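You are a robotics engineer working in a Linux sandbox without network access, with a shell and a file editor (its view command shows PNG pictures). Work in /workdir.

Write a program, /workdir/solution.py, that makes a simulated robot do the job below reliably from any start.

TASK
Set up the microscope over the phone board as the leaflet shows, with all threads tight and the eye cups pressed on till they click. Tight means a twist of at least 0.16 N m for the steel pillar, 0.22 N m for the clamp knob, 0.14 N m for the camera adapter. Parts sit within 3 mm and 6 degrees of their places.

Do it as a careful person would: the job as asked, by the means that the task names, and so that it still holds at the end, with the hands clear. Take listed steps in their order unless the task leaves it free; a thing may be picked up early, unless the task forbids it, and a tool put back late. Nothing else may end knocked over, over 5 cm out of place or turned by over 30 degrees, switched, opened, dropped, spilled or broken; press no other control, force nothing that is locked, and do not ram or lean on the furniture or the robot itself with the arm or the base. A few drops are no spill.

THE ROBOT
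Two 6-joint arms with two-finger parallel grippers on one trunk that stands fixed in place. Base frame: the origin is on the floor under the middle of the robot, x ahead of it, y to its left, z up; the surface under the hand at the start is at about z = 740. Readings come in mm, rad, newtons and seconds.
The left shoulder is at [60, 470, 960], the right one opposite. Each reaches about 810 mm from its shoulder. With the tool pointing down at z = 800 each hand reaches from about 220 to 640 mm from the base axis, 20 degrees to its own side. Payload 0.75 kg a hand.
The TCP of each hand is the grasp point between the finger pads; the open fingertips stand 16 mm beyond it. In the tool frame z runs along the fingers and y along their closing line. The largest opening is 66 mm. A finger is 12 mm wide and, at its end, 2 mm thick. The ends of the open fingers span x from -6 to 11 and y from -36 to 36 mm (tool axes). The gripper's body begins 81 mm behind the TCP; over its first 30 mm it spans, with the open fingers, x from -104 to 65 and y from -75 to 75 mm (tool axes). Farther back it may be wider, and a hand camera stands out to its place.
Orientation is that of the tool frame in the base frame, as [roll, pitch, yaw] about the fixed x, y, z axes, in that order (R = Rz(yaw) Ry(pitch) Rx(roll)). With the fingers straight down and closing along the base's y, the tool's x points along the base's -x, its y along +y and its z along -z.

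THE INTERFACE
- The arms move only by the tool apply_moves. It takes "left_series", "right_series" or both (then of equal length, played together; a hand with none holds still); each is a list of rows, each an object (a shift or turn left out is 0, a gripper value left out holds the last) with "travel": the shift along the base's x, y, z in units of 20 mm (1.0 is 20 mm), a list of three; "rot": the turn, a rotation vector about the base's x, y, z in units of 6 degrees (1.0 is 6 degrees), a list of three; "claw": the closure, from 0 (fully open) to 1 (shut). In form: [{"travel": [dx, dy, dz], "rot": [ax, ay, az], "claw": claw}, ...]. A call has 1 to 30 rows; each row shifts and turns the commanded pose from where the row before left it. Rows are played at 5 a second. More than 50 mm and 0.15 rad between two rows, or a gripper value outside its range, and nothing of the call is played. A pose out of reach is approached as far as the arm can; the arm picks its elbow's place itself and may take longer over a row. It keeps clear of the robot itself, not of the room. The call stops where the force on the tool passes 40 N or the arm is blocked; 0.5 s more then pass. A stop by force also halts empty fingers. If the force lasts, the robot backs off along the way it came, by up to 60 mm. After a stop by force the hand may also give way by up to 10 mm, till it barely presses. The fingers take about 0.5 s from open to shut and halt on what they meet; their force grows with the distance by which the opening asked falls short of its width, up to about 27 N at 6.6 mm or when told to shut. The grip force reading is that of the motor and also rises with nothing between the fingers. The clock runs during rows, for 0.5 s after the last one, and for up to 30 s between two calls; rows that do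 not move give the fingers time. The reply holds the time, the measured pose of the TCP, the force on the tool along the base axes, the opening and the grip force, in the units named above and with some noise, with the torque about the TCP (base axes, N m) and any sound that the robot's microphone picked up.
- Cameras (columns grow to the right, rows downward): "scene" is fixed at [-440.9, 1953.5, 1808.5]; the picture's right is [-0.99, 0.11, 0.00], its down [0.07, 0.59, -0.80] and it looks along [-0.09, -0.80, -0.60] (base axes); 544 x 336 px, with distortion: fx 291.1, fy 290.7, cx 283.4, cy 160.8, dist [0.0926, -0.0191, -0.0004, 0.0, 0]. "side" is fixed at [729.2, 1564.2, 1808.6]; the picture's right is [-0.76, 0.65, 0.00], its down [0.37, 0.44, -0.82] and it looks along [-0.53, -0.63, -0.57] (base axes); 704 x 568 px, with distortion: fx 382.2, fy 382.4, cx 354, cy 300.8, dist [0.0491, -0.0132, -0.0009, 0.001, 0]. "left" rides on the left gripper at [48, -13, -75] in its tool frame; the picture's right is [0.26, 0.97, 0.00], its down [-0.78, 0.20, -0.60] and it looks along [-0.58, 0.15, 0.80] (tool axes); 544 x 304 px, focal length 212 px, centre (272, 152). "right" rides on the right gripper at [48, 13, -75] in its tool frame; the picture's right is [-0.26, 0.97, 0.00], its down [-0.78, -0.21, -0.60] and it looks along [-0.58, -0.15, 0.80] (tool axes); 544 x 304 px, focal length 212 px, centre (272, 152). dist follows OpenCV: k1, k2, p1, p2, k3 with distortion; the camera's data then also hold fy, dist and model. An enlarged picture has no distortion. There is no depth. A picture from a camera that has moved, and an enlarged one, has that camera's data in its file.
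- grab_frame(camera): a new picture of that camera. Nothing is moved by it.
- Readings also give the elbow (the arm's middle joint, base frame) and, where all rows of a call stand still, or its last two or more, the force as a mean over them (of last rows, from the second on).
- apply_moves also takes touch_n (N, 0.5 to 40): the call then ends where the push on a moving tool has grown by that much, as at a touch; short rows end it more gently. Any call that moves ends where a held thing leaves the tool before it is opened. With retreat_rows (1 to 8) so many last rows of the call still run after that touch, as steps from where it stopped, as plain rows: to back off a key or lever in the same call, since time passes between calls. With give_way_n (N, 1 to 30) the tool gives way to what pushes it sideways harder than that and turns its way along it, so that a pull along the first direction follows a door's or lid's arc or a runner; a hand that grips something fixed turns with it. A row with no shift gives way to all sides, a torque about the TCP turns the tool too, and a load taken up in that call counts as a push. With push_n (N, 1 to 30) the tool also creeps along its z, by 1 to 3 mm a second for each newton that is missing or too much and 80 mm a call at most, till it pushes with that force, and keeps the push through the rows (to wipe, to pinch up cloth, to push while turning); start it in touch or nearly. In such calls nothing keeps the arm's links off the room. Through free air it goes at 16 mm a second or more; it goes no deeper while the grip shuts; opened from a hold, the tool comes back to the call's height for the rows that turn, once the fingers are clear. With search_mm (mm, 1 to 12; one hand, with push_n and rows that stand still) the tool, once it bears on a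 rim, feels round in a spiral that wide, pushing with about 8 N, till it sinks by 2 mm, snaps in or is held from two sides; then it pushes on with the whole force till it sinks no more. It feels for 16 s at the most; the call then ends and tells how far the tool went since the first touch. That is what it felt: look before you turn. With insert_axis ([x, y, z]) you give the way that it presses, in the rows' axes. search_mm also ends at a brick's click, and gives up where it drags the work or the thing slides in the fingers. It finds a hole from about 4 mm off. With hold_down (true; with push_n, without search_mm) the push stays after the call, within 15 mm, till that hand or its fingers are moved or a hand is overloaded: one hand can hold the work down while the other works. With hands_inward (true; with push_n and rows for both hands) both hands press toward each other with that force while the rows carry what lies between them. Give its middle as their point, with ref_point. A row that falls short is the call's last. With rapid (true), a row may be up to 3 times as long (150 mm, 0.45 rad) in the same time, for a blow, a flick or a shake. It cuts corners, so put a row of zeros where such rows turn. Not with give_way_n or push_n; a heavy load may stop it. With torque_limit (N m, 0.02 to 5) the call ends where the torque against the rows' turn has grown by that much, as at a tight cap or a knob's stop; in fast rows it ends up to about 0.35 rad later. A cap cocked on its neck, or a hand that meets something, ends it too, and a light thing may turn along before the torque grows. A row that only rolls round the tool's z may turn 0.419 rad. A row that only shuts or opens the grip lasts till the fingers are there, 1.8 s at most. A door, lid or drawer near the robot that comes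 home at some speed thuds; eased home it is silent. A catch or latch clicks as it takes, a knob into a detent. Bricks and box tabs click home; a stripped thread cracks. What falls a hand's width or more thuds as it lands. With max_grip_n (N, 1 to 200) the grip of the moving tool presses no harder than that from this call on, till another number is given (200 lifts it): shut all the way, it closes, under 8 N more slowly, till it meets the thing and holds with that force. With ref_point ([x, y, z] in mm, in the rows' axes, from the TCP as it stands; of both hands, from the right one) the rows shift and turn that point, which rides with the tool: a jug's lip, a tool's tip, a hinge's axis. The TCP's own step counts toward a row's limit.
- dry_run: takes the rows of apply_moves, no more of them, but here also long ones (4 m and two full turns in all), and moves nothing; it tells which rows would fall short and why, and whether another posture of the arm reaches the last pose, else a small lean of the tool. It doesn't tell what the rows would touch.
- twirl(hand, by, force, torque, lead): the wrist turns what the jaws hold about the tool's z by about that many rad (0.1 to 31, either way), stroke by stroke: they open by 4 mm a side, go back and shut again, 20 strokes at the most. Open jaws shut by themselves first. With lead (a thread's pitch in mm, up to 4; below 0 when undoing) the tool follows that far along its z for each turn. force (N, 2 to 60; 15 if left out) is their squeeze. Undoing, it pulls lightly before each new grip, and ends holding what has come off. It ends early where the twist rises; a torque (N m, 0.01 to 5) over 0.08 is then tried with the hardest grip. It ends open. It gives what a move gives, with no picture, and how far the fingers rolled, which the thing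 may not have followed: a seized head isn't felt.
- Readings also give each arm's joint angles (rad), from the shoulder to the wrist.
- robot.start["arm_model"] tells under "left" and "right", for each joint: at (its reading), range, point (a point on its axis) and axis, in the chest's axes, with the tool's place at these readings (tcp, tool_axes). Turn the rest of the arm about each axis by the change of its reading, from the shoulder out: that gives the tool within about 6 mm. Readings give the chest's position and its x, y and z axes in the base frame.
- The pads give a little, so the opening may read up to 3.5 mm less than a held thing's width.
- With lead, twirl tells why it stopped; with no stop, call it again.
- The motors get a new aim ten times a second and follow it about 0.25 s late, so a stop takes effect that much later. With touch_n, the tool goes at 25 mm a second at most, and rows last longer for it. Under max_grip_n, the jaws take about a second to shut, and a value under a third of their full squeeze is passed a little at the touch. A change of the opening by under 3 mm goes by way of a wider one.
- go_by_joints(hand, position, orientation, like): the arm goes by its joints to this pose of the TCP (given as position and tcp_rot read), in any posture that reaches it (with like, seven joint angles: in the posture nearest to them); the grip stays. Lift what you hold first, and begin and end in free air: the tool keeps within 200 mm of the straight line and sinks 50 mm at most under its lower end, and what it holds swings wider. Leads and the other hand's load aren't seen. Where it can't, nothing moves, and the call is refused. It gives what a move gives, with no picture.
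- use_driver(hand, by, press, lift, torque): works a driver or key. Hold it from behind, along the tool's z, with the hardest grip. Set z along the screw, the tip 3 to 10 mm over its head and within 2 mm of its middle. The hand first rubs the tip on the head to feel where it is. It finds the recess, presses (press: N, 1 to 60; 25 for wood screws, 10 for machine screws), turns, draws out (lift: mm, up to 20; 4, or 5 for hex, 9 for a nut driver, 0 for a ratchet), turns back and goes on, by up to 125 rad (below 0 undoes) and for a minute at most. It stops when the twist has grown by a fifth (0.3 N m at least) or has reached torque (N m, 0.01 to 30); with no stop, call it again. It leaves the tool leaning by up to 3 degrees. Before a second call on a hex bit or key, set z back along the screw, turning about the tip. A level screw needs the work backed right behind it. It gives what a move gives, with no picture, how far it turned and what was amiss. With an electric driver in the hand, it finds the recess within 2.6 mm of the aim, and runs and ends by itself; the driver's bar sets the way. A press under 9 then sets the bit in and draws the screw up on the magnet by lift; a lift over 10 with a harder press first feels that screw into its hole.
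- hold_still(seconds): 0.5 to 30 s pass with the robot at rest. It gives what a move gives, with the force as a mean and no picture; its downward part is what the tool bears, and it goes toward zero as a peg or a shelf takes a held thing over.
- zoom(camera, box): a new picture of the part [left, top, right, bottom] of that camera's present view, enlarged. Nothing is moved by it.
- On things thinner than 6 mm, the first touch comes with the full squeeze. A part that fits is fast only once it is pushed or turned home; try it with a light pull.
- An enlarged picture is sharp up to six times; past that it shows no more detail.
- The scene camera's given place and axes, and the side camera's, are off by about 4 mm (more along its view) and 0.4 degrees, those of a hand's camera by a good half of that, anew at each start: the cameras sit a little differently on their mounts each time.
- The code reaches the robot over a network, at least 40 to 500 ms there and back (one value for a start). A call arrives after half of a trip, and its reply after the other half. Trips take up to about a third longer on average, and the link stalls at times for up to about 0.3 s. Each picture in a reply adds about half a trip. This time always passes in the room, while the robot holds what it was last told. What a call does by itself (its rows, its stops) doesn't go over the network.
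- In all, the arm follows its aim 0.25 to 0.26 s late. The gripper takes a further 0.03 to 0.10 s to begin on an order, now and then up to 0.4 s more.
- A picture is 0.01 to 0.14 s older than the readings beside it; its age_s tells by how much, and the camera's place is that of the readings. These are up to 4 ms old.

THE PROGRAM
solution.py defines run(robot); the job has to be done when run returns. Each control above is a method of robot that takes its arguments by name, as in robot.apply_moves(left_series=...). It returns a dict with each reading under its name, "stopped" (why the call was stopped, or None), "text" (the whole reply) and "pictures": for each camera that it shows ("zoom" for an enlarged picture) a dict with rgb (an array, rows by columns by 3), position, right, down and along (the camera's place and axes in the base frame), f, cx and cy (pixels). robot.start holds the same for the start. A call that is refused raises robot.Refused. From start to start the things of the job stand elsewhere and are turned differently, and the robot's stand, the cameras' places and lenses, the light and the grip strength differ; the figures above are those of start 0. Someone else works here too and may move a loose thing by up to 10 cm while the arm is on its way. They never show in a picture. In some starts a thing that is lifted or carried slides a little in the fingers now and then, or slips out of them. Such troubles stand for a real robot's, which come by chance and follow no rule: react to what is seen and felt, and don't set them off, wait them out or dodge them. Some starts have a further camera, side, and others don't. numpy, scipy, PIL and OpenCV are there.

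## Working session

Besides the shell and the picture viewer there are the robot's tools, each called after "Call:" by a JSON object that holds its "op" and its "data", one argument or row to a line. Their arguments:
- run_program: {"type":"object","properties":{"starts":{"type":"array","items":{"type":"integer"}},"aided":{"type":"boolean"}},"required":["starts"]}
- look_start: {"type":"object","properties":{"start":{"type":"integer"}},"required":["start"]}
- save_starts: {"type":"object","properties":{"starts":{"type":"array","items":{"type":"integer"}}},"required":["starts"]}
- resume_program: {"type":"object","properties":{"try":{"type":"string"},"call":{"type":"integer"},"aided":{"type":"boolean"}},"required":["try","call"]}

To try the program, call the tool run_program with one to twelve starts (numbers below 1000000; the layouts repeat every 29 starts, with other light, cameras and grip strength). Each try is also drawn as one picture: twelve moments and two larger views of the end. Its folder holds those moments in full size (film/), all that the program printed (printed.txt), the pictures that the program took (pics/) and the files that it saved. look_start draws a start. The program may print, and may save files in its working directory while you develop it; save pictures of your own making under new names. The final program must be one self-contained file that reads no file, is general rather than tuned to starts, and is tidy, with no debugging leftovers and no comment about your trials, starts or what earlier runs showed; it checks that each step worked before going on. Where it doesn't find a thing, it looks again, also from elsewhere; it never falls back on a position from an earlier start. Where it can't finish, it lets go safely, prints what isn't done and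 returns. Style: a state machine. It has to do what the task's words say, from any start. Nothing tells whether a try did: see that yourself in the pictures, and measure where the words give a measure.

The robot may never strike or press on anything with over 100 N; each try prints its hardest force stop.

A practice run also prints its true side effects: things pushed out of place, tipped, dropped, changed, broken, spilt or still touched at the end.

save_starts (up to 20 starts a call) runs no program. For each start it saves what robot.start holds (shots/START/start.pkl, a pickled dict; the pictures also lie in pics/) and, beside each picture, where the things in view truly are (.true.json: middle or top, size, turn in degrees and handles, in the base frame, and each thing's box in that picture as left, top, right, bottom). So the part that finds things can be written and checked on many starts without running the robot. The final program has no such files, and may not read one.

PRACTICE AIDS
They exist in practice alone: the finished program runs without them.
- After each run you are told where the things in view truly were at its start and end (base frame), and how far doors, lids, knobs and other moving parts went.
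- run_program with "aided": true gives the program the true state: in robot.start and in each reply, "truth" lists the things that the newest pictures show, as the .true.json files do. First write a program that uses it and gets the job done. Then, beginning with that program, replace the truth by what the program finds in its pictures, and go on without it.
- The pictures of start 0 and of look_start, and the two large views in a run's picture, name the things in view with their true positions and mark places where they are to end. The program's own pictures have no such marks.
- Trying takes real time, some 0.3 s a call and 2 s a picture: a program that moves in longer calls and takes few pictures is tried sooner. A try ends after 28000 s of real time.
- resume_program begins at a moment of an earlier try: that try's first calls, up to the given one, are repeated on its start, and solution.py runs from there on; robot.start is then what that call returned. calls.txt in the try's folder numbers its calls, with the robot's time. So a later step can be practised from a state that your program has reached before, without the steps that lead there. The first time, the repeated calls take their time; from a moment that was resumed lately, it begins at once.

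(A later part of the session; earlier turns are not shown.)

```bash
cd /workdir && wc -l src/* && cat src/40_arm.py
```

```text
   117 src/10_geometry.py
   251 src/20_shape.py
   158 src/25_parts.py
   383 src/30_vision.py
   273 src/40_arm.py
   143 src/50_scene.py
    82 src/55_calibration.py
   221 src/60_survey.py
   257 src/70_plan.py
   479 src/80_skills.py
   412 src/90_job.py
  2776 total


# --------------------------------------------------------------------------
# One arm: kinematics, the errors of its readings, and joint-level moves
# --------------------------------------------------------------------------

UPPER_ARM, FOREARM, HAND = np.array([59.55, 0, 300.0]), 300.0, 199.74
LOWEST = np.array([-3.0, -1.7, 0.48, -2.95, 0.14, -2.98])
HIGHEST = np.array([3.0, 1.235, 2.75, 2.95, 1.95, 2.98])
FRICTION, LOAD_FRICTION = np.array([4.9, 4.9, 6.9, 3.3, 1.8, 4.2]) / 1000, np.array([0, 0.41, 0, 0, 0, 0])
SOFTNESS = np.array([20.0, 3.3, 3.3, 18.0, 15.0, 60.0]) / 1000
JOINT_AXES = (2, 1, 1, 2, 1, 2)
LINKS = np.array([EYE, EYE, pose(p=UPPER_ARM), shift(0, 0, FOREARM), EYE, EYE, shift(0, 0, HAND)])
LEVERS = np.array([600.0, 600.0, 450.0, 150.0, 220.0, 90.0])
CAMERA, FRAME = np.array([47.7, -12.6, -75.0]), np.array([544.0, 304.0])


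class Trouble(Exception):
    """A step did not go as planned; it may be tried again."""


class Blocked(Trouble):
    """A move was stopped on its way."""


def link_frames(q):
    """Frames of the six joints and of the tool, seen from the shoulder (q may hold many postures)."""
    steps = np.tile(LINKS, q.shape[:-1] + (1, 1, 1))
    cos, sin = np.cos(q), np.sin(q)
    for k, axis in enumerate(JOINT_AXES):
        i, j = (axis + 1) % 3, (axis + 2) % 3
        steps[..., k, i, i] = steps[..., k, j, j] = cos[..., k]
        steps[..., k, j, i], steps[..., k, i, j] = sin[..., k], -sin[..., k]
    return list(itertools.accumulate((steps[..., k, :, :] for k in range(7)), np.matmul))


def jacobian(q):
    frames = link_frames(q)
    axes = np.array([T[:3, k] for T, k in zip(frames, JOINT_AXES)])
    levers = frames[6][:3, 3] - np.array([T[:3, 3] for T in frames[:6]])
    return np.vstack([np.cross(axes, levers).T, axes.T])


def joint_solution(T):
    """Joints for one or many tool poses seen from the shoulder, with the wrist bent forward."""
    wrist = T[..., :3, 3] - HAND * T[..., :3, 2]
    x, y, z = wrist[..., 0], wrist[..., 1], wrist[..., 2]
    upper, lean = norm(UPPER_ARM), np.arctan2(UPPER_ARM[0], UPPER_ARM[2])
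    elbow = np.arccos(np.clip((x * x + y * y + z * z - upper ** 2 - FOREARM ** 2) / (2 * upper * FOREARM), -1, 1))
    q = np.zeros(T.shape[:-2] + (6,))
    q[..., 0], q[..., 2] = np.arctan2(y, x), elbow + lean
    q[..., 1] = (np.arctan2(np.hypot(x, y), z) - lean
                 - np.arctan2(FOREARM * np.sin(elbow), upper + FOREARM * np.cos(elbow)))
    M = np.swapaxes(link_frames(q)[2][..., :3, :3], -1, -2) @ T[..., :3, :3]
    q[..., 3] = np.arctan2(M[..., 1, 2], M[..., 0, 2])
    q[..., 4] = np.arccos(np.clip(M[..., 2, 2], -1, 1))
    q[..., 5] = np.arctan2(M[..., 2, 1], -M[..., 2, 0])
    return q


def leeway(q):
    """How far each posture is from the nearest joint limit or singular pose, in rad."""
    return (np.minimum(q - LOWEST, HIGHEST - q) * (1, 3, 1, 1, 1, 1)).min(-1)


def sag(q):
    """How far the arm's own weight turns each joint beyond its aim."""
    upper = np.sin(q[1] + 0.196)
    fore, hand = np.sin(q[1] + q[2]), link_frames(q)[6][:3, 2] @ (np.cos(q[0]), np.sin(q[0]), 0)
    elbow = 0.0098 * fore + 0.0012 * hand
    return np.array([0, 0.017 * upper + elbow, elbow, 0, 0.002 * hand, 0])


class Arm:
    def __init__(self, rig, name, side):
        self.rig, self.name = rig, name
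        self.shoulder = np.array([60.0, 470.0 * side, 960.0])
        self.signs = np.array([-side, 1, 1, -side, 1, -side])
        self.errors = np.zeros(15)
        self.read(rig.robot.start)
        first = rig.robot.start["pictures"][name]
        self.given_mount = pose((inv(self.read_tool) @ camera_pose(first))[:3, :3], CAMERA * (1, side, 1))
        self.given_shift = (camera_pose(first) - self.read_tool @ self.given_mount)[:3, 3]
        self.tint = Picture(first, camera_pose(first), finger_bodies(inv(self.mount()), self.opening)).table_tint()
        self.aim = self.goal = self.q
        self.trim = np.zeros(6)
        self.claw, self.held, self.parked = OPEN, None, False
        self.home = self.solve(shift(300, 430 * side, 1080) @ turn_y(np.pi))

    def read(self, reply):
        self.read_tool = pose(Rotation.from_euler("xyz", reply[self.name + "_tcp_rot"]).as_matrix(),
                              reply[self.name + "_position"])
        self.q = joint_solution(pose(p=-self.shoulder) @ self.read_tool)
        self.opening, self.grip = reply[self.name + "_grip_width"], reply[self.name + "_grip_force"]
        self.force = np.array(reply.get(self.name + "_mean force", reply[self.name + "_wrist_force"]))
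        self.moment = np.array(reply[self.name + "_moment"])

    def tool(self, q=None, errors=None):
        """The tool's true pose at these joint readings."""
        errors = self.errors if errors is None else errors
        return pose(p=self.shoulder + errors[6:9]) @ link_frames((self.q if q is None else q) + errors[:6])[6]

    def mount(self, errors=None):
        return self.given_mount @ nudge((self.errors if errors is None else errors)[9:])

    def solve(self, T):
        """Joint readings at which the tool is truly at T."""
        return wrap(joint_solution(pose(p=-self.shoulder - self.errors[6:9]) @ T) - self.errors[:6])

    def balls(self, postures, opening, load=None):
        """For each posture, balls (x, y, z, radius) that fill the hand, its load and the forearm."""
        frames = link_frames(postures + self.errors[:6])
        finger = FINGER_BALLS + (0, opening / 2, 0, 0)
        hand = [finger, finger * (1, -1, 1, 1), PALM_BALLS, np.r_[apply(self.given_mount, (0, 0, -10)), 21]]
        hand = np.vstack(hand + ([] if load is None else [load]))
        groups = [(frames[6], hand), (frames[2], FOREARM_BALLS)]
        middles = [b[:, :3] @ np.swapaxes(T[:, :3, :3], 1, 2) + T[:, None, :3, 3] for T, b in groups]
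        radii = np.r_[hand[:, 3], FOREARM_BALLS[:, 3]]
        return np.concatenate(middles, 1) + self.shoulder + self.errors[6:9], radii

    def camera(self, q=None):
        return self.tool(q) @ self.mount()

    def line(self, A, B, step=8.0):
        """Joints along the straight way from A to B, or None where there is no such way."""
        change = offset(A, B)
        count = int(max(norm(change[:3]) / step, norm(change[3:]) / 0.05)) + 2
        path = self.solve(np.array([between(A, B, t) for t in np.linspace(0, 1, count)]))
        return path if leeway(path).min() > -0.06 and abs(np.diff(path, axis=0)).max() < 0.5 else None

    @staticmethod
    def timed(path, speed):
        """One posture for each row along the path, easing in and out (speed in mm/s)."""
        dense = np.vstack([path[0]] + [np.linspace(a, b, int(abs(b - a).max() / 0.04) + 2)[1:]
                                       for a, b in zip(path, path[1:])])
        tools = link_frames(dense)[6]
        turns = Rotation.from_matrix(tools[1:, :3, :3] @ np.swapaxes(tools[:-1, :3, :3], 1, 2)).magnitude()
        rows = np.max([np.linalg.norm(np.diff(tools[:, :3, 3], axis=0), axis=1) / min(speed / 5, 38),
                       turns / min(speed / 500, 0.115), abs(np.diff(dense, axis=0)).max(1) / 0.2], axis=0) + 1e-9
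        marks = np.r_[0, np.cumsum(rows)]
        count = int(marks[-1] + 1) + (2 if marks[-1] > 1.5 else 0)
        pace = np.minimum(np.minimum(np.arange(count) + 1, count - np.arange(count)) * 0.34, 1)
        times = np.cumsum(pace) / pace.sum() * marks[-1]
        return list(np.array([np.interp(times, marks, column) for column in dense.T]).T)

    def give(self, q, force, at):
        """How far a force (N, base axes) at a point of the tool frame turns each joint."""
        lever = link_frames(q)[6][:3, :3] @ at
        return SOFTNESS * (jacobian(q).T @ np.r_[force, np.cross(lever, force)]) / 1000

    def follow(self, postures, opening=None, push=None):
        """Plays one posture a row. Each joint is aimed off by its sag and, while it has to move, by its
        friction; `push` is a force that the held part is to press with."""
        self.claw = self.claw if opening is None else opening
        load = (0, 0, 0), (0, 0, 0)
        if self.held:
            load = -self.held.weight * UP, apply(self.held.T, self.held.thing.shape.middle)
        rest, aims = self.q, [self.aim]
        for q in postures:
            way, bend = np.sign(q - rest) * (abs(q - rest) * LEVERS > 0.4), sag(q) + self.give(q, *load)
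            rest, friction, pressing = np.where(way, q, rest), FRICTION + LOAD_FRICTION * abs(bend), 0
            if push is not None:
                pressing = self.give(q, push, self.held.T[:3, 3])
                way = np.where(abs(pressing) > friction / 4, np.sign(pressing), way)
            aims.append(rest - bend + friction * way + pressing + self.trim)
        rows = self.rows(link_frames(np.array(aims))[6])
        for first in range(0, len(rows), 30):
            reply = self.rig.call("apply_moves", **{self.name + "_series": rows[first:first + 30]})
            if reply["stopped"] or any("reach" in key for key in reply):
                self.goal, self.aim = self.q, self.q - sag(self.q) - self.give(self.q, *load)
                raise Blocked(f"the {self.name} arm was stopped: {reply['stopped']}")
        self.goal, self.aim = postures[-1], aims[-1]
        log_move(self, way, load, push, len(rows))  # DEV

    def rows(self, tools):
        """The rows that lead through these commanded poses."""
        rows, claw = [], float(np.clip(1 - self.claw / OPEN, 0, 1))
        for before, after in zip(tools, tools[1:]):
            travel, turn = (after - before)[:3, 3] / 20, rotvec(after[:3, :3] @ before[:3, :3].T) / (6 * DEG)
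            parts = int(max(norm(travel) / 2.4, norm(turn) / 1.38)) + 1
            rows += parts * [{"travel": (travel / parts).tolist(), "rot": (turn / parts).tolist(), "claw": claw}]
        return rows

    def fingers(self, *openings):
        """Works the fingers while the arm stays where it is."""
        for opening in openings:
            self.follow([self.q], opening)

    def travel(self, corners, opening=None):
        corners, self.trim = [self.goal] + list(corners), np.zeros(6)
        self.follow([q for pair in zip(corners, corners[1:]) for q in self.timed(pair, 190)], opening)

    def slide(self, T, speed, push=None):
        path = self.line(self.tool(self.goal), T)
        if path is None:
            raise Trouble(f"the {self.name} arm cannot go straight on")
        self.follow(self.timed(path, speed), push=push)

    def miss(self):
        """How far the fingers are off their goal."""
        change = offset(self.tool(self.goal), self.tool())
        return norm(change[:3]) + 40 * norm(change[3:])

    def reach(self, T, limit, speed=60.0):
        """Goes straight to a tool pose in free air, and aims at it again till the miss is under the
        limit, which grows with each try."""
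        self.slide(T, speed)
        if self.miss() > 10:
            raise Blocked(f"something is in the {self.name} hand's way")
        for k in range(7):
            if self.miss() < limit * (1 + k / 4):
                break
            self.correct(0.25)
            self.follow([self.goal])

    def correct(self, share):
        self.trim = np.clip(self.trim + share * (self.goal - self.q), -0.008, 0.008)

    def sync(self):
        """Rows are relative, so the robot's command drifts off the aim; its own joint move brings it back."""
        T = pose(p=self.shoulder) @ link_frames(self.aim)[6]
        with contextlib.suppress(Trouble):
            self.rig.call("go_by_joints", hand=self.name, position=T[:3, 3].tolist(),
                          orientation=Rotation.from_matrix(T[:3, :3]).as_euler("xyz").tolist(),
                          like=np.insert(self.aim * self.signs, 2, 0).tolist())
        log_move(self, None, None, None, 0)  # DEV

    def snap(self, points=None, box=None):
        """A picture of this hand's camera, enlarged round the given points or to a box of pixels."""
        if points is not None:
            local = apply(inv(self.camera()), points)
            pixels = self.rig.lens * local[:, :2] / np.maximum(local[:, 2:], 10) + FRAME / 2
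            low, high = np.clip(pixels.min(0), 0, FRAME), np.clip(pixels.max(0), 0, FRAME)
            half = FRAME / 2 * np.clip(((high - low) / FRAME).max(), 0.2, 1)
            middle = np.clip((low + high) / 2, half, FRAME - half)
            box = np.r_[middle - half, middle + half].tolist()
        if box is None:
            data = self.rig.call("grab_frame", camera=self.name)["pictures"][self.name]
        else:
            data = self.rig.call("zoom", camera=self.name, box=box)["pictures"]["zoom"]
        q = joint_solution(pose(p=-self.shoulder - self.given_shift) @ camera_pose(data) @ inv(self.given_mount))
        picture = Picture(data, self.camera(q), finger_bodies(inv(self.mount()), self.opening), self.tint)
        picture.q, picture.tool = q, self.tool(q)
        return picture


def camera_pose(data):
    u, _, v = np.linalg.svd(np.array([data["right"], data["down"], data["along"]], float).T)
    return pose(u @ v, data["position"])


class Rig:
    """The robot with its two arms and its latest readings."""

    def __init__(self, robot):
        self.robot, self.lens, self.clicks = robot, robot.start["pictures"]["right"]["f"], 0
        self.right, self.left = Arm(self, "right", -1), Arm(self, "left", 1)
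        self.arms = [self.right, self.left]

    def blank(self, T, blockers, rows=304):
        """A picture without content, for telling what a hand's camera would show."""
        return Picture({"rgb": np.zeros((rows, 544, 3), np.uint8), "f": self.lens, "cx": 272, "cy": 152}, T, blockers)

    def call(self, tool, **arguments):
        try:
            reply = getattr(self.robot, tool)(**arguments)
        except self.robot.Refused as reason:
            raise Trouble(f"{tool} was refused: {reason}") from None
        for arm in self.arms:
            if arm.name + "_position" in reply:
                arm.read(reply)
        self.clicks += "snap" in reply["text"] or "click" in reply["text"]
        return reply
```

```bash
cd /workdir && cat src/70_plan.py
```

```text
# --------------------------------------------------------------------------
# Planning: how to hold each part, and by which stops it gets to its place
# --------------------------------------------------------------------------

class Hold:
    """A way to hold a part: the tool's pose in the part's frame, and the width between the pads."""

    def __init__(self, point, bite, width, azimuth, tilt, dislike=0.0):
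        pad = (3.6 + 3 * np.sign(tilt) * (bite < 3), 0, TIP - bite)
        self.T = shift(*point) @ turn_z(azimuth * DEG) @ turn_y((180 - tilt) * DEG) @ shift(*-np.array(pad))
        self.point, self.pad, self.width, self.tilt = np.array(point, float), shift(*pad), width, tilt
        self.opening = min(OPEN, width + 18, 1.6 * width)
        self.cost, self.firm = (tilt / (25 if bite < 3 else 70)) ** 2 + 0.6 * (tilt < 0) + dislike, dislike < 2


def holds(name, *ways):
    """Those of the given ways at which the hand fits round the part."""
    every = [Hold(point, bite, width, azimuth, tilt, *more) for point, bite, width, azimuths, tilts, *more in ways
             for azimuth in azimuths for tilt in tilts]

    def fits(hold):
        finger = np.vstack([FINGER_BALLS + (0, width / 2 + 0.6, 0, 0) for width in (hold.width, hold.opening)])
        balls = np.vstack([finger, finger * (1, -1, 1, 1), PALM_BALLS, (48, 0, -80, 28)])
        return (SHAPES[name].distance(apply(hold.T, balls[:, :3])) > balls[:, 3]).all()
    return [hold for hold in every if fits(hold)]


TILTS, STEEP = (-40, -25, -12, 0, 12, 22, 32, 42), (-35, -20, 0, 15, 25, 35, 45, 55)
FALLEN = (-135, -90, -60, -45, 48, 65, 90, 135, 180)
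HOLDS = {name: holds(name, *ways) for name, ways in {
    "stage mat": [((0, 0, 3), 1.5, 56, [90], TILTS)],
    "phone board": [((0, 0, 1.4), 1.2, 26, [90, 270], TILTS)],
    "spot lamp": [((0, 0, 38), 4, 13.8, (68, 78, 90, 102, 112, 248, 258, 270, 282, 292),
                   (-90, -70, -42, 35, 50, 70, 90)),
                  ((0, 0, 28), 3.2, 13.8, (68, 80, 90, 100, 112, 248, 260, 270, 280, 292), (-58, -50, 50, 60)),
                  ((0, 0, 38), 4, 13.8, [*range(-50, 51, 10), *range(130, 231, 10)], (-55, -42, 50, 70)),
                  ((0, 0, 38), 4, 13.8, (75, 90, 105, 255, 270, 285), (-130, -110, 110, 130), 2.0),
                  ((0, 0, 23), 3.5, 13.8, (75, 90, 105, 255, 270, 285), (-130, -110, -90, 90, 110, 130), 2.0)],
    "steel pillar": [((0, 0, 85), 10, 28, [0], (33, 39, 45, 52)), ((0, 0, 140), 6, 19.9, [0], (0, 30, 55, 63, 70), 2.0),
                     ((0, 0, 146), 6, 19.9, [0], (77, 85), 2.0),
                     ((0, 0, 70), 6, 28, [0], (-90, -60, 60, 75, 90, 115), 2.0)],
    "red collar": [((0, 0, 12), 7, 36, [0], STEEP), ((0, 0, 12), 5, 36, [0], FALLEN, 2.0)],
    "focus arm": [((-14, 0, 30), 5, 32, [0, 180], TILTS + (50, 56)),
                  ((0, 0, 24), 9, 36, [-30, -15, 15, 30, 150, 165, 195, 210], TILTS, 1.9),
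                  ((-14, 0, 19), 4, 32, [0, 180], FALLEN, 2.0)]
    + [((-37, y, 22), 7, 30, [90, 270], (-25, 22, 42, 90), 6.0) for y in (27.5, -27.5)],
    "brass washer": [((0, 0, 2.2), 1.3, 32, [0], TILTS)],
    "clamp knob": [((0, 0, 15.5), 5, 39.6, [0], STEEP), ((0, 0, 16), 4, 39.6, [0], FALLEN, 2.0)],
    "microscope head": [((14, 0, 80), 10, 55.2, [0, 180], TILTS), ((PORT_X, 0, 103.5), 4, 25.8, range(0, 360, 30), TILTS),
                        ((0, 0, 34), 6, 49.6, range(0, 360, 45), (-90, 65, 90), 2.0),
                        ((14, 0, 74), 8, 55.2, [0, 180], FALLEN, 2.0)],
    "camera adapter": [((0, 0, 19), 8, 30, [0], STEEP), ((0, 0, 19), 5, 30, [0], FALLEN, 2.0)],
    "blue camera": [((0, 0, 34), 8, 38, [0], STEEP), ((0, 0, 34), 5, 38, [0], FALLEN, 2.0)],
    "eyepiece": [((0, 0, 33), 7, 30, [0], STEEP), ((0, 0, 33), 5, 30, [0], FALLEN, 2.0)],
    "eye cup": [((0, 0, 12), 3.5, 36, [0], TILTS), ((0, 0, 11), 3.5, 36, [0], FALLEN, 2.0)],
}.items()}
GUIDES = holds("microscope head", ((14, 0, 80), 10, 55.2, [0, 180], TILTS),
               ((PORT_X, 0, 125), 8, 30, range(0, 360, 15), (60, 68, 76, 84), 2.0))
SPIN = 15 * DEG
BACK = 45.0


def symmetries(name):
    turns = np.arange(24) * SPIN if name in ROUND else [0, np.pi] if name == "stage mat" else [0]
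    return np.array([turn_z(a) for a in turns])


class Place:
    """Where a part may rest: on the table, or on a host from which it comes free `rise` mm higher.
    A thread takes it at the height `catch`."""

    def __init__(self, seat, host=None, rise=0.0, catch=0.0, pitch=0.0, twist=0.0, click=False):
        self.seat, self.host, self.rise = seat, host, rise
        self.catch, self.pitch, self.twist, self.click = catch, pitch, twist, click

    @property
    def T(self):
        return self.host.T @ self.seat if self.host else self.seat

    @property
    def shallow(self):
        return self.rise < 4

    def lifted(self, height):
        """The change of pose that draws a part off this place."""
        return pose(p=height * (self.T[:3, 2] if self.host else UP))


class Leg:
    """One carry. `pick` and `put` are the turns about its own axis at which the part is met. Its `goal`
    starts where the place was `sighted`; `gap` is the room that the hand has there."""

    def __init__(self, thing, arm, hold, source, pick, target, put):
        self.thing, self.arm, self.hold = thing, arm, hold
        self.source, self.pick, self.target, self.put = source, pick, target, put
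        self.goal = self.sighted = target.T @ put
        self.gap, self.tries, self.fast = 0.0, 0, not (target.twist or target.click)

    def tool(self, height):
        """The tool's pose that has the held part so far over its goal."""
        return self.goal @ shift(0, 0, height) @ inv(self.arm.held.T)

    def foot(self):
        """Where the held part is, seen from its goal."""
        return (inv(self.goal) @ self.arm.tool() @ self.arm.held.T)[:3, 3]

    def comply(self):
        """Moves the goal most of the way to where the place has pushed and tilted the part."""
        level = shift(0, 0, self.foot()[2])
        miss = offset(self.goal @ level, self.arm.tool() @ self.arm.held.T)
        self.goal = self.goal @ level @ nudge(miss * (0.6, 0.6, 0, 0.3, 0.3, 0)) @ inv(level)


def swings(scene, arm, thing, hold, seat, catch):
    """From each of 72 turns round a thread's axis: how far the hand can swing clockwise, and how far back."""
    turns, free = np.array([turn_z(k * SPIN / 3) for k in range(72)]), np.ones(72, bool)
    for height in (0, catch):
        q = arm.solve(seat @ shift(0, 0, height) @ turns @ hold.T)
        free &= (leeway(q) > 0.12) & (abs(q - np.roll(q, 1, 0)).max(1) < 0.45)
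        free &= scene.gaps(*arm.balls(q, hold.opening), scene.obstacles(thing)).min(0) > 2
    return [np.cumprod([np.roll(free, way * k) for k in range(1, 37)], axis=0).sum(0) * SPIN / 3 for way in (1, -1)]


class Planner:
    STOP = 5.0

    def __init__(self, rig, scene):
        self.arms, self.scene, self.failures, self.daring = rig.arms, scene, [], 0

    def awkwardness(self, arm, tools, opening, obstacles):
        """A cost for each row of tool poses; infinite where one is out of reach or in the way of something.
        The more `daring`, the narrower are the margins."""
        q = arm.solve(tools)
        free = leeway(q).min(1)
        good = (free > 0.06 - 0.015 * self.daring) & (abs(np.diff(q, axis=1)).max((1, 2)) < 1.3)
        cost = np.where(good, 4 * np.exp(-np.maximum(free, -0.1) / 0.13), np.inf)
        if good.any():
            gaps = self.scene.gaps(*arm.balls(q[good].reshape(-1, 6), opening), obstacles)
            gaps = gaps.reshape(len(gaps), good.sum(), -1).min(2)
            tightness = 3 * np.exp(-np.maximum(gaps, 0) / 6) - 4 * np.minimum(gaps, 0)
            cost[good] += np.where(gaps > -2 - 0.6 * self.daring, tightness, np.inf).sum(0)
        for failed, T in self.failures:
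            cost += 6 * (failed is arm) * (abs(tools[:, 0] - T) * (1, 1, 1, 0.015) < 0.3).all((1, 2))
        return cost

    def costs(self, thing, place, obstacles=None, options=None):
        """The cost of meeting the part at a place, for each arm, hold and symmetry."""
        obstacles = obstacles or self.scene.obstacles(thing)
        options, turns = options or HOLDS[thing.name], symmetries(thing.name)
        tools = place.T @ turns @ np.array([hold.T for hold in options])[:, None]
        tools = np.stack([tools @ shift(0, 0, -BACK), tools, place.lifted(place.rise + 25) @ tools], 2)
        costs = np.zeros((len(self.arms),) + tools.shape[:2])
        for opening in {hold.opening for hold in options}:
            same = np.array([hold.opening == opening for hold in options])
            for k, arm in enumerate(self.arms):
                cost = self.awkwardness(arm, tools[same].reshape(-1, 3, 4, 4), opening, obstacles)
                costs[k, same] = cost.reshape(-1, len(turns))
        return costs

    def ends(self, thing, target):
        """Like costs, but for building the part in: that takes a firm hold, and room to swing for a thread."""
        costs = self.costs(thing, target) + np.array([0, 2.0])[:, None, None]
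        costs[:, [not hold.firm for hold in HOLDS[thing.name]]] = np.inf
        for k, h in zip(*np.nonzero(np.isfinite(costs.min(2)) & bool(target.twist))):
            swing = swings(self.scene, self.arms[k], thing, HOLDS[thing.name][h], target.T, target.catch)[0][::3]
            costs[k, h] += np.where(swing < 40 * DEG, np.inf, 12 / np.clip(swing, 0.1, 3) - 4)
        return costs

    def aside(self, leg, bare):
        """A leg that takes the held part to the handiest free spot on the table, or else back."""
        actual, k = copy.copy(leg.hold), self.arms.index(leg.arm)
        actual.T = inv(leg.arm.held.T)
        places = [place for place in self.stops(leg.thing, bare, [leg.arm], leg.thing.name in ROUND) if not place.host]
        for hold in (actual, leg.hold):
            costs = np.array([self.costs(leg.thing, place, options=[hold])[k, 0] for place in places])
            if np.isfinite(costs).any():
                stop, turn = np.unravel_index(costs.argmin(), costs.shape)
                return Leg(leg.thing, leg.arm, leg.hold, leg.source, leg.pick, places[stop],
                           symmetries(leg.thing.name)[turn])
        if leg.source.host:
            raise Trouble(f"there is nowhere to put the {leg.thing.name} down")
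        return Leg(leg.thing, leg.arm, leg.hold, leg.source, leg.pick, leg.source, leg.pick)

    def guide(self, head, target):
        """The handiest way to grip the mounted head and move it to its place."""
        def cost(way):
            arm, hold = way
            tools = np.array([[head.T @ hold.T @ shift(0, 0, -back) for back in (BACK, BACK / 2, 0)]])
            return self.awkwardness(arm, tools, hold.opening, self.scene.obstacles(head))[0] + hold.cost
        arm, hold = min(itertools.product(self.arms, GUIDES), key=cost)
        if not np.isfinite(cost((arm, hold))):
            raise Trouble("the head cannot be gripped")
        note("guide", arm.name, hold.width, hold.tilt, GUIDES.index(hold), cost((arm, hold)))  # DEV
        return Leg(head, arm, hold, Place(head.seat, head.host, 44), EYE, target, EYE)

    def stops(self, thing, bare, arms, wide=False):
        """Places where the part may be put down on its way, in reach of the given arms; a `wide` choice
        has more of them, and tighter ones."""
        count, least = (24, 10) if wide else (12 if thing.name in ROUND else 7, 16)
        rest = LYING[int(thing.T[2, 1] < 0)] if thing.name == "spot lamp" else EYE
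        turns = [0] if thing.name in ROUND else range(0, 180 if thing.name == "stage mat" else 360, 30)
        rests = resting(thing.name, [rest], turns)
        if thing.name in ROUND and thing.T[2, 2] < 0.5:
            rests = np.vstack([rests, resting(thing.name, filter(lying, toppled(thing.name)), range(0, 360, 45))])
        reach = np.max([np.linalg.norm(bare - arm.shoulder, axis=1) for arm in arms], axis=0)
        bare, reach = bare[reach < 730], reach[reach < 730]
        patches, others = thing.shape.patches[::5, :3], self.scene.obstacles(thing)
        room = np.array([self.scene.gaps(bare[:, None] + apply(T, patches), 0.0, others)[1:].min(0, initial=Scene.FAR)
                         for T in rests])
        merit = np.minimum(room.max(0), 40) - 0.15 * abs(reach - 520) - 0.5 * np.maximum(280 - bare[:, 0], 0)
        merit[room.max(0) < least] = -np.inf
        places = []
        for _ in range(count):
            if merit.max(initial=-np.inf) > -np.inf:
                k = merit.argmax()
                merit[np.linalg.norm(bare - bare[k], axis=1) < 45] = -np.inf
                places += [Place(pose(p=bare[k]) @ T) for T in rests[room[:, k] >= least]]
        if thing.name == "spot lamp":
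            base = self.scene.base
            for y in (SOCKET_Y, -SOCKET_Y):
                seat = shift(STAGE_X, y, SOCKET_FLOOR)
                if not any(t.host is base and t is not thing and norm(t.seat[:3, 3] - seat[:3, 3]) < 5
                           for t in self.scene.things):
                    places += [Place(seat @ turn_z(a * np.pi / 2), base, 15.3) for a in range(4)]
        return places

    def plan(self, thing, source, target, bare, direct=None, wide=False):
        """The cost and the first leg of the cheapest way from the source to the target.
        `direct` says whether the part must, or must not, get there in one carry."""
        own = np.array([hold.cost for hold in HOLDS[thing.name]]) + np.array([[0.0], [0.3]])
        at_source, at_target = self.costs(thing, source), self.ends(thing, target)
        picks, puts = at_source.min(2) + own, at_target.min(2) + own
        places, costs = [target], [at_target]
        roundabout = (picks + puts - own).min() > puts.min() + self.STOP + 2
        if np.isfinite(picks.min()) and not direct and (roundabout or direct is False):
            arms = [self.arms[ends.min(1).argmin()] for ends in (picks, puts)]
            places += self.stops(thing, bare, arms, wide) + (self.stops(thing, bare, arms[1:]) if wide else [])
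            costs += [self.costs(thing, place) + 2.0 * bool(place.host) for place in places[1:]]
        least = np.array([cost.min(2) for cost in costs]).reshape(len(places), -1)
        hops = np.array([(row + least + own.ravel()).min(1) for row in least]) + self.STOP
        onward = np.r_[0, np.full(len(places) - 1, np.inf)]
        for _ in range(3):
            onward = np.minimum(onward, (hops + onward).min(1))
        totals = picks.ravel() + least + onward[:, None]
        if direct is False:
            totals[0] = np.inf
        if totals.min() > 30 and not (direct or wide):
            return self.plan(thing, source, target, bare, direct, True)
        stop, way = np.unravel_index(totals.argmin(), totals.shape)
        k, h = np.unravel_index(way, own.shape)
        turns = symmetries(thing.name)
        leg = Leg(thing, self.arms[k], HOLDS[thing.name][h], source, turns[at_source[k, h].argmin()],
                  places[stop], turns[costs[stop][k, h].argmin()])
        leg.info = ("plan", thing.name, self.arms[k].name, "tilt", HOLDS[thing.name][h].tilt, "hold", h, "total", totals.min(), "pick", at_source[k, h].min(), "put", costs[stop][k, h].min(), "stop", stop, places[stop].T[:3, 3])  # DEV
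        return totals.min(), leg
```

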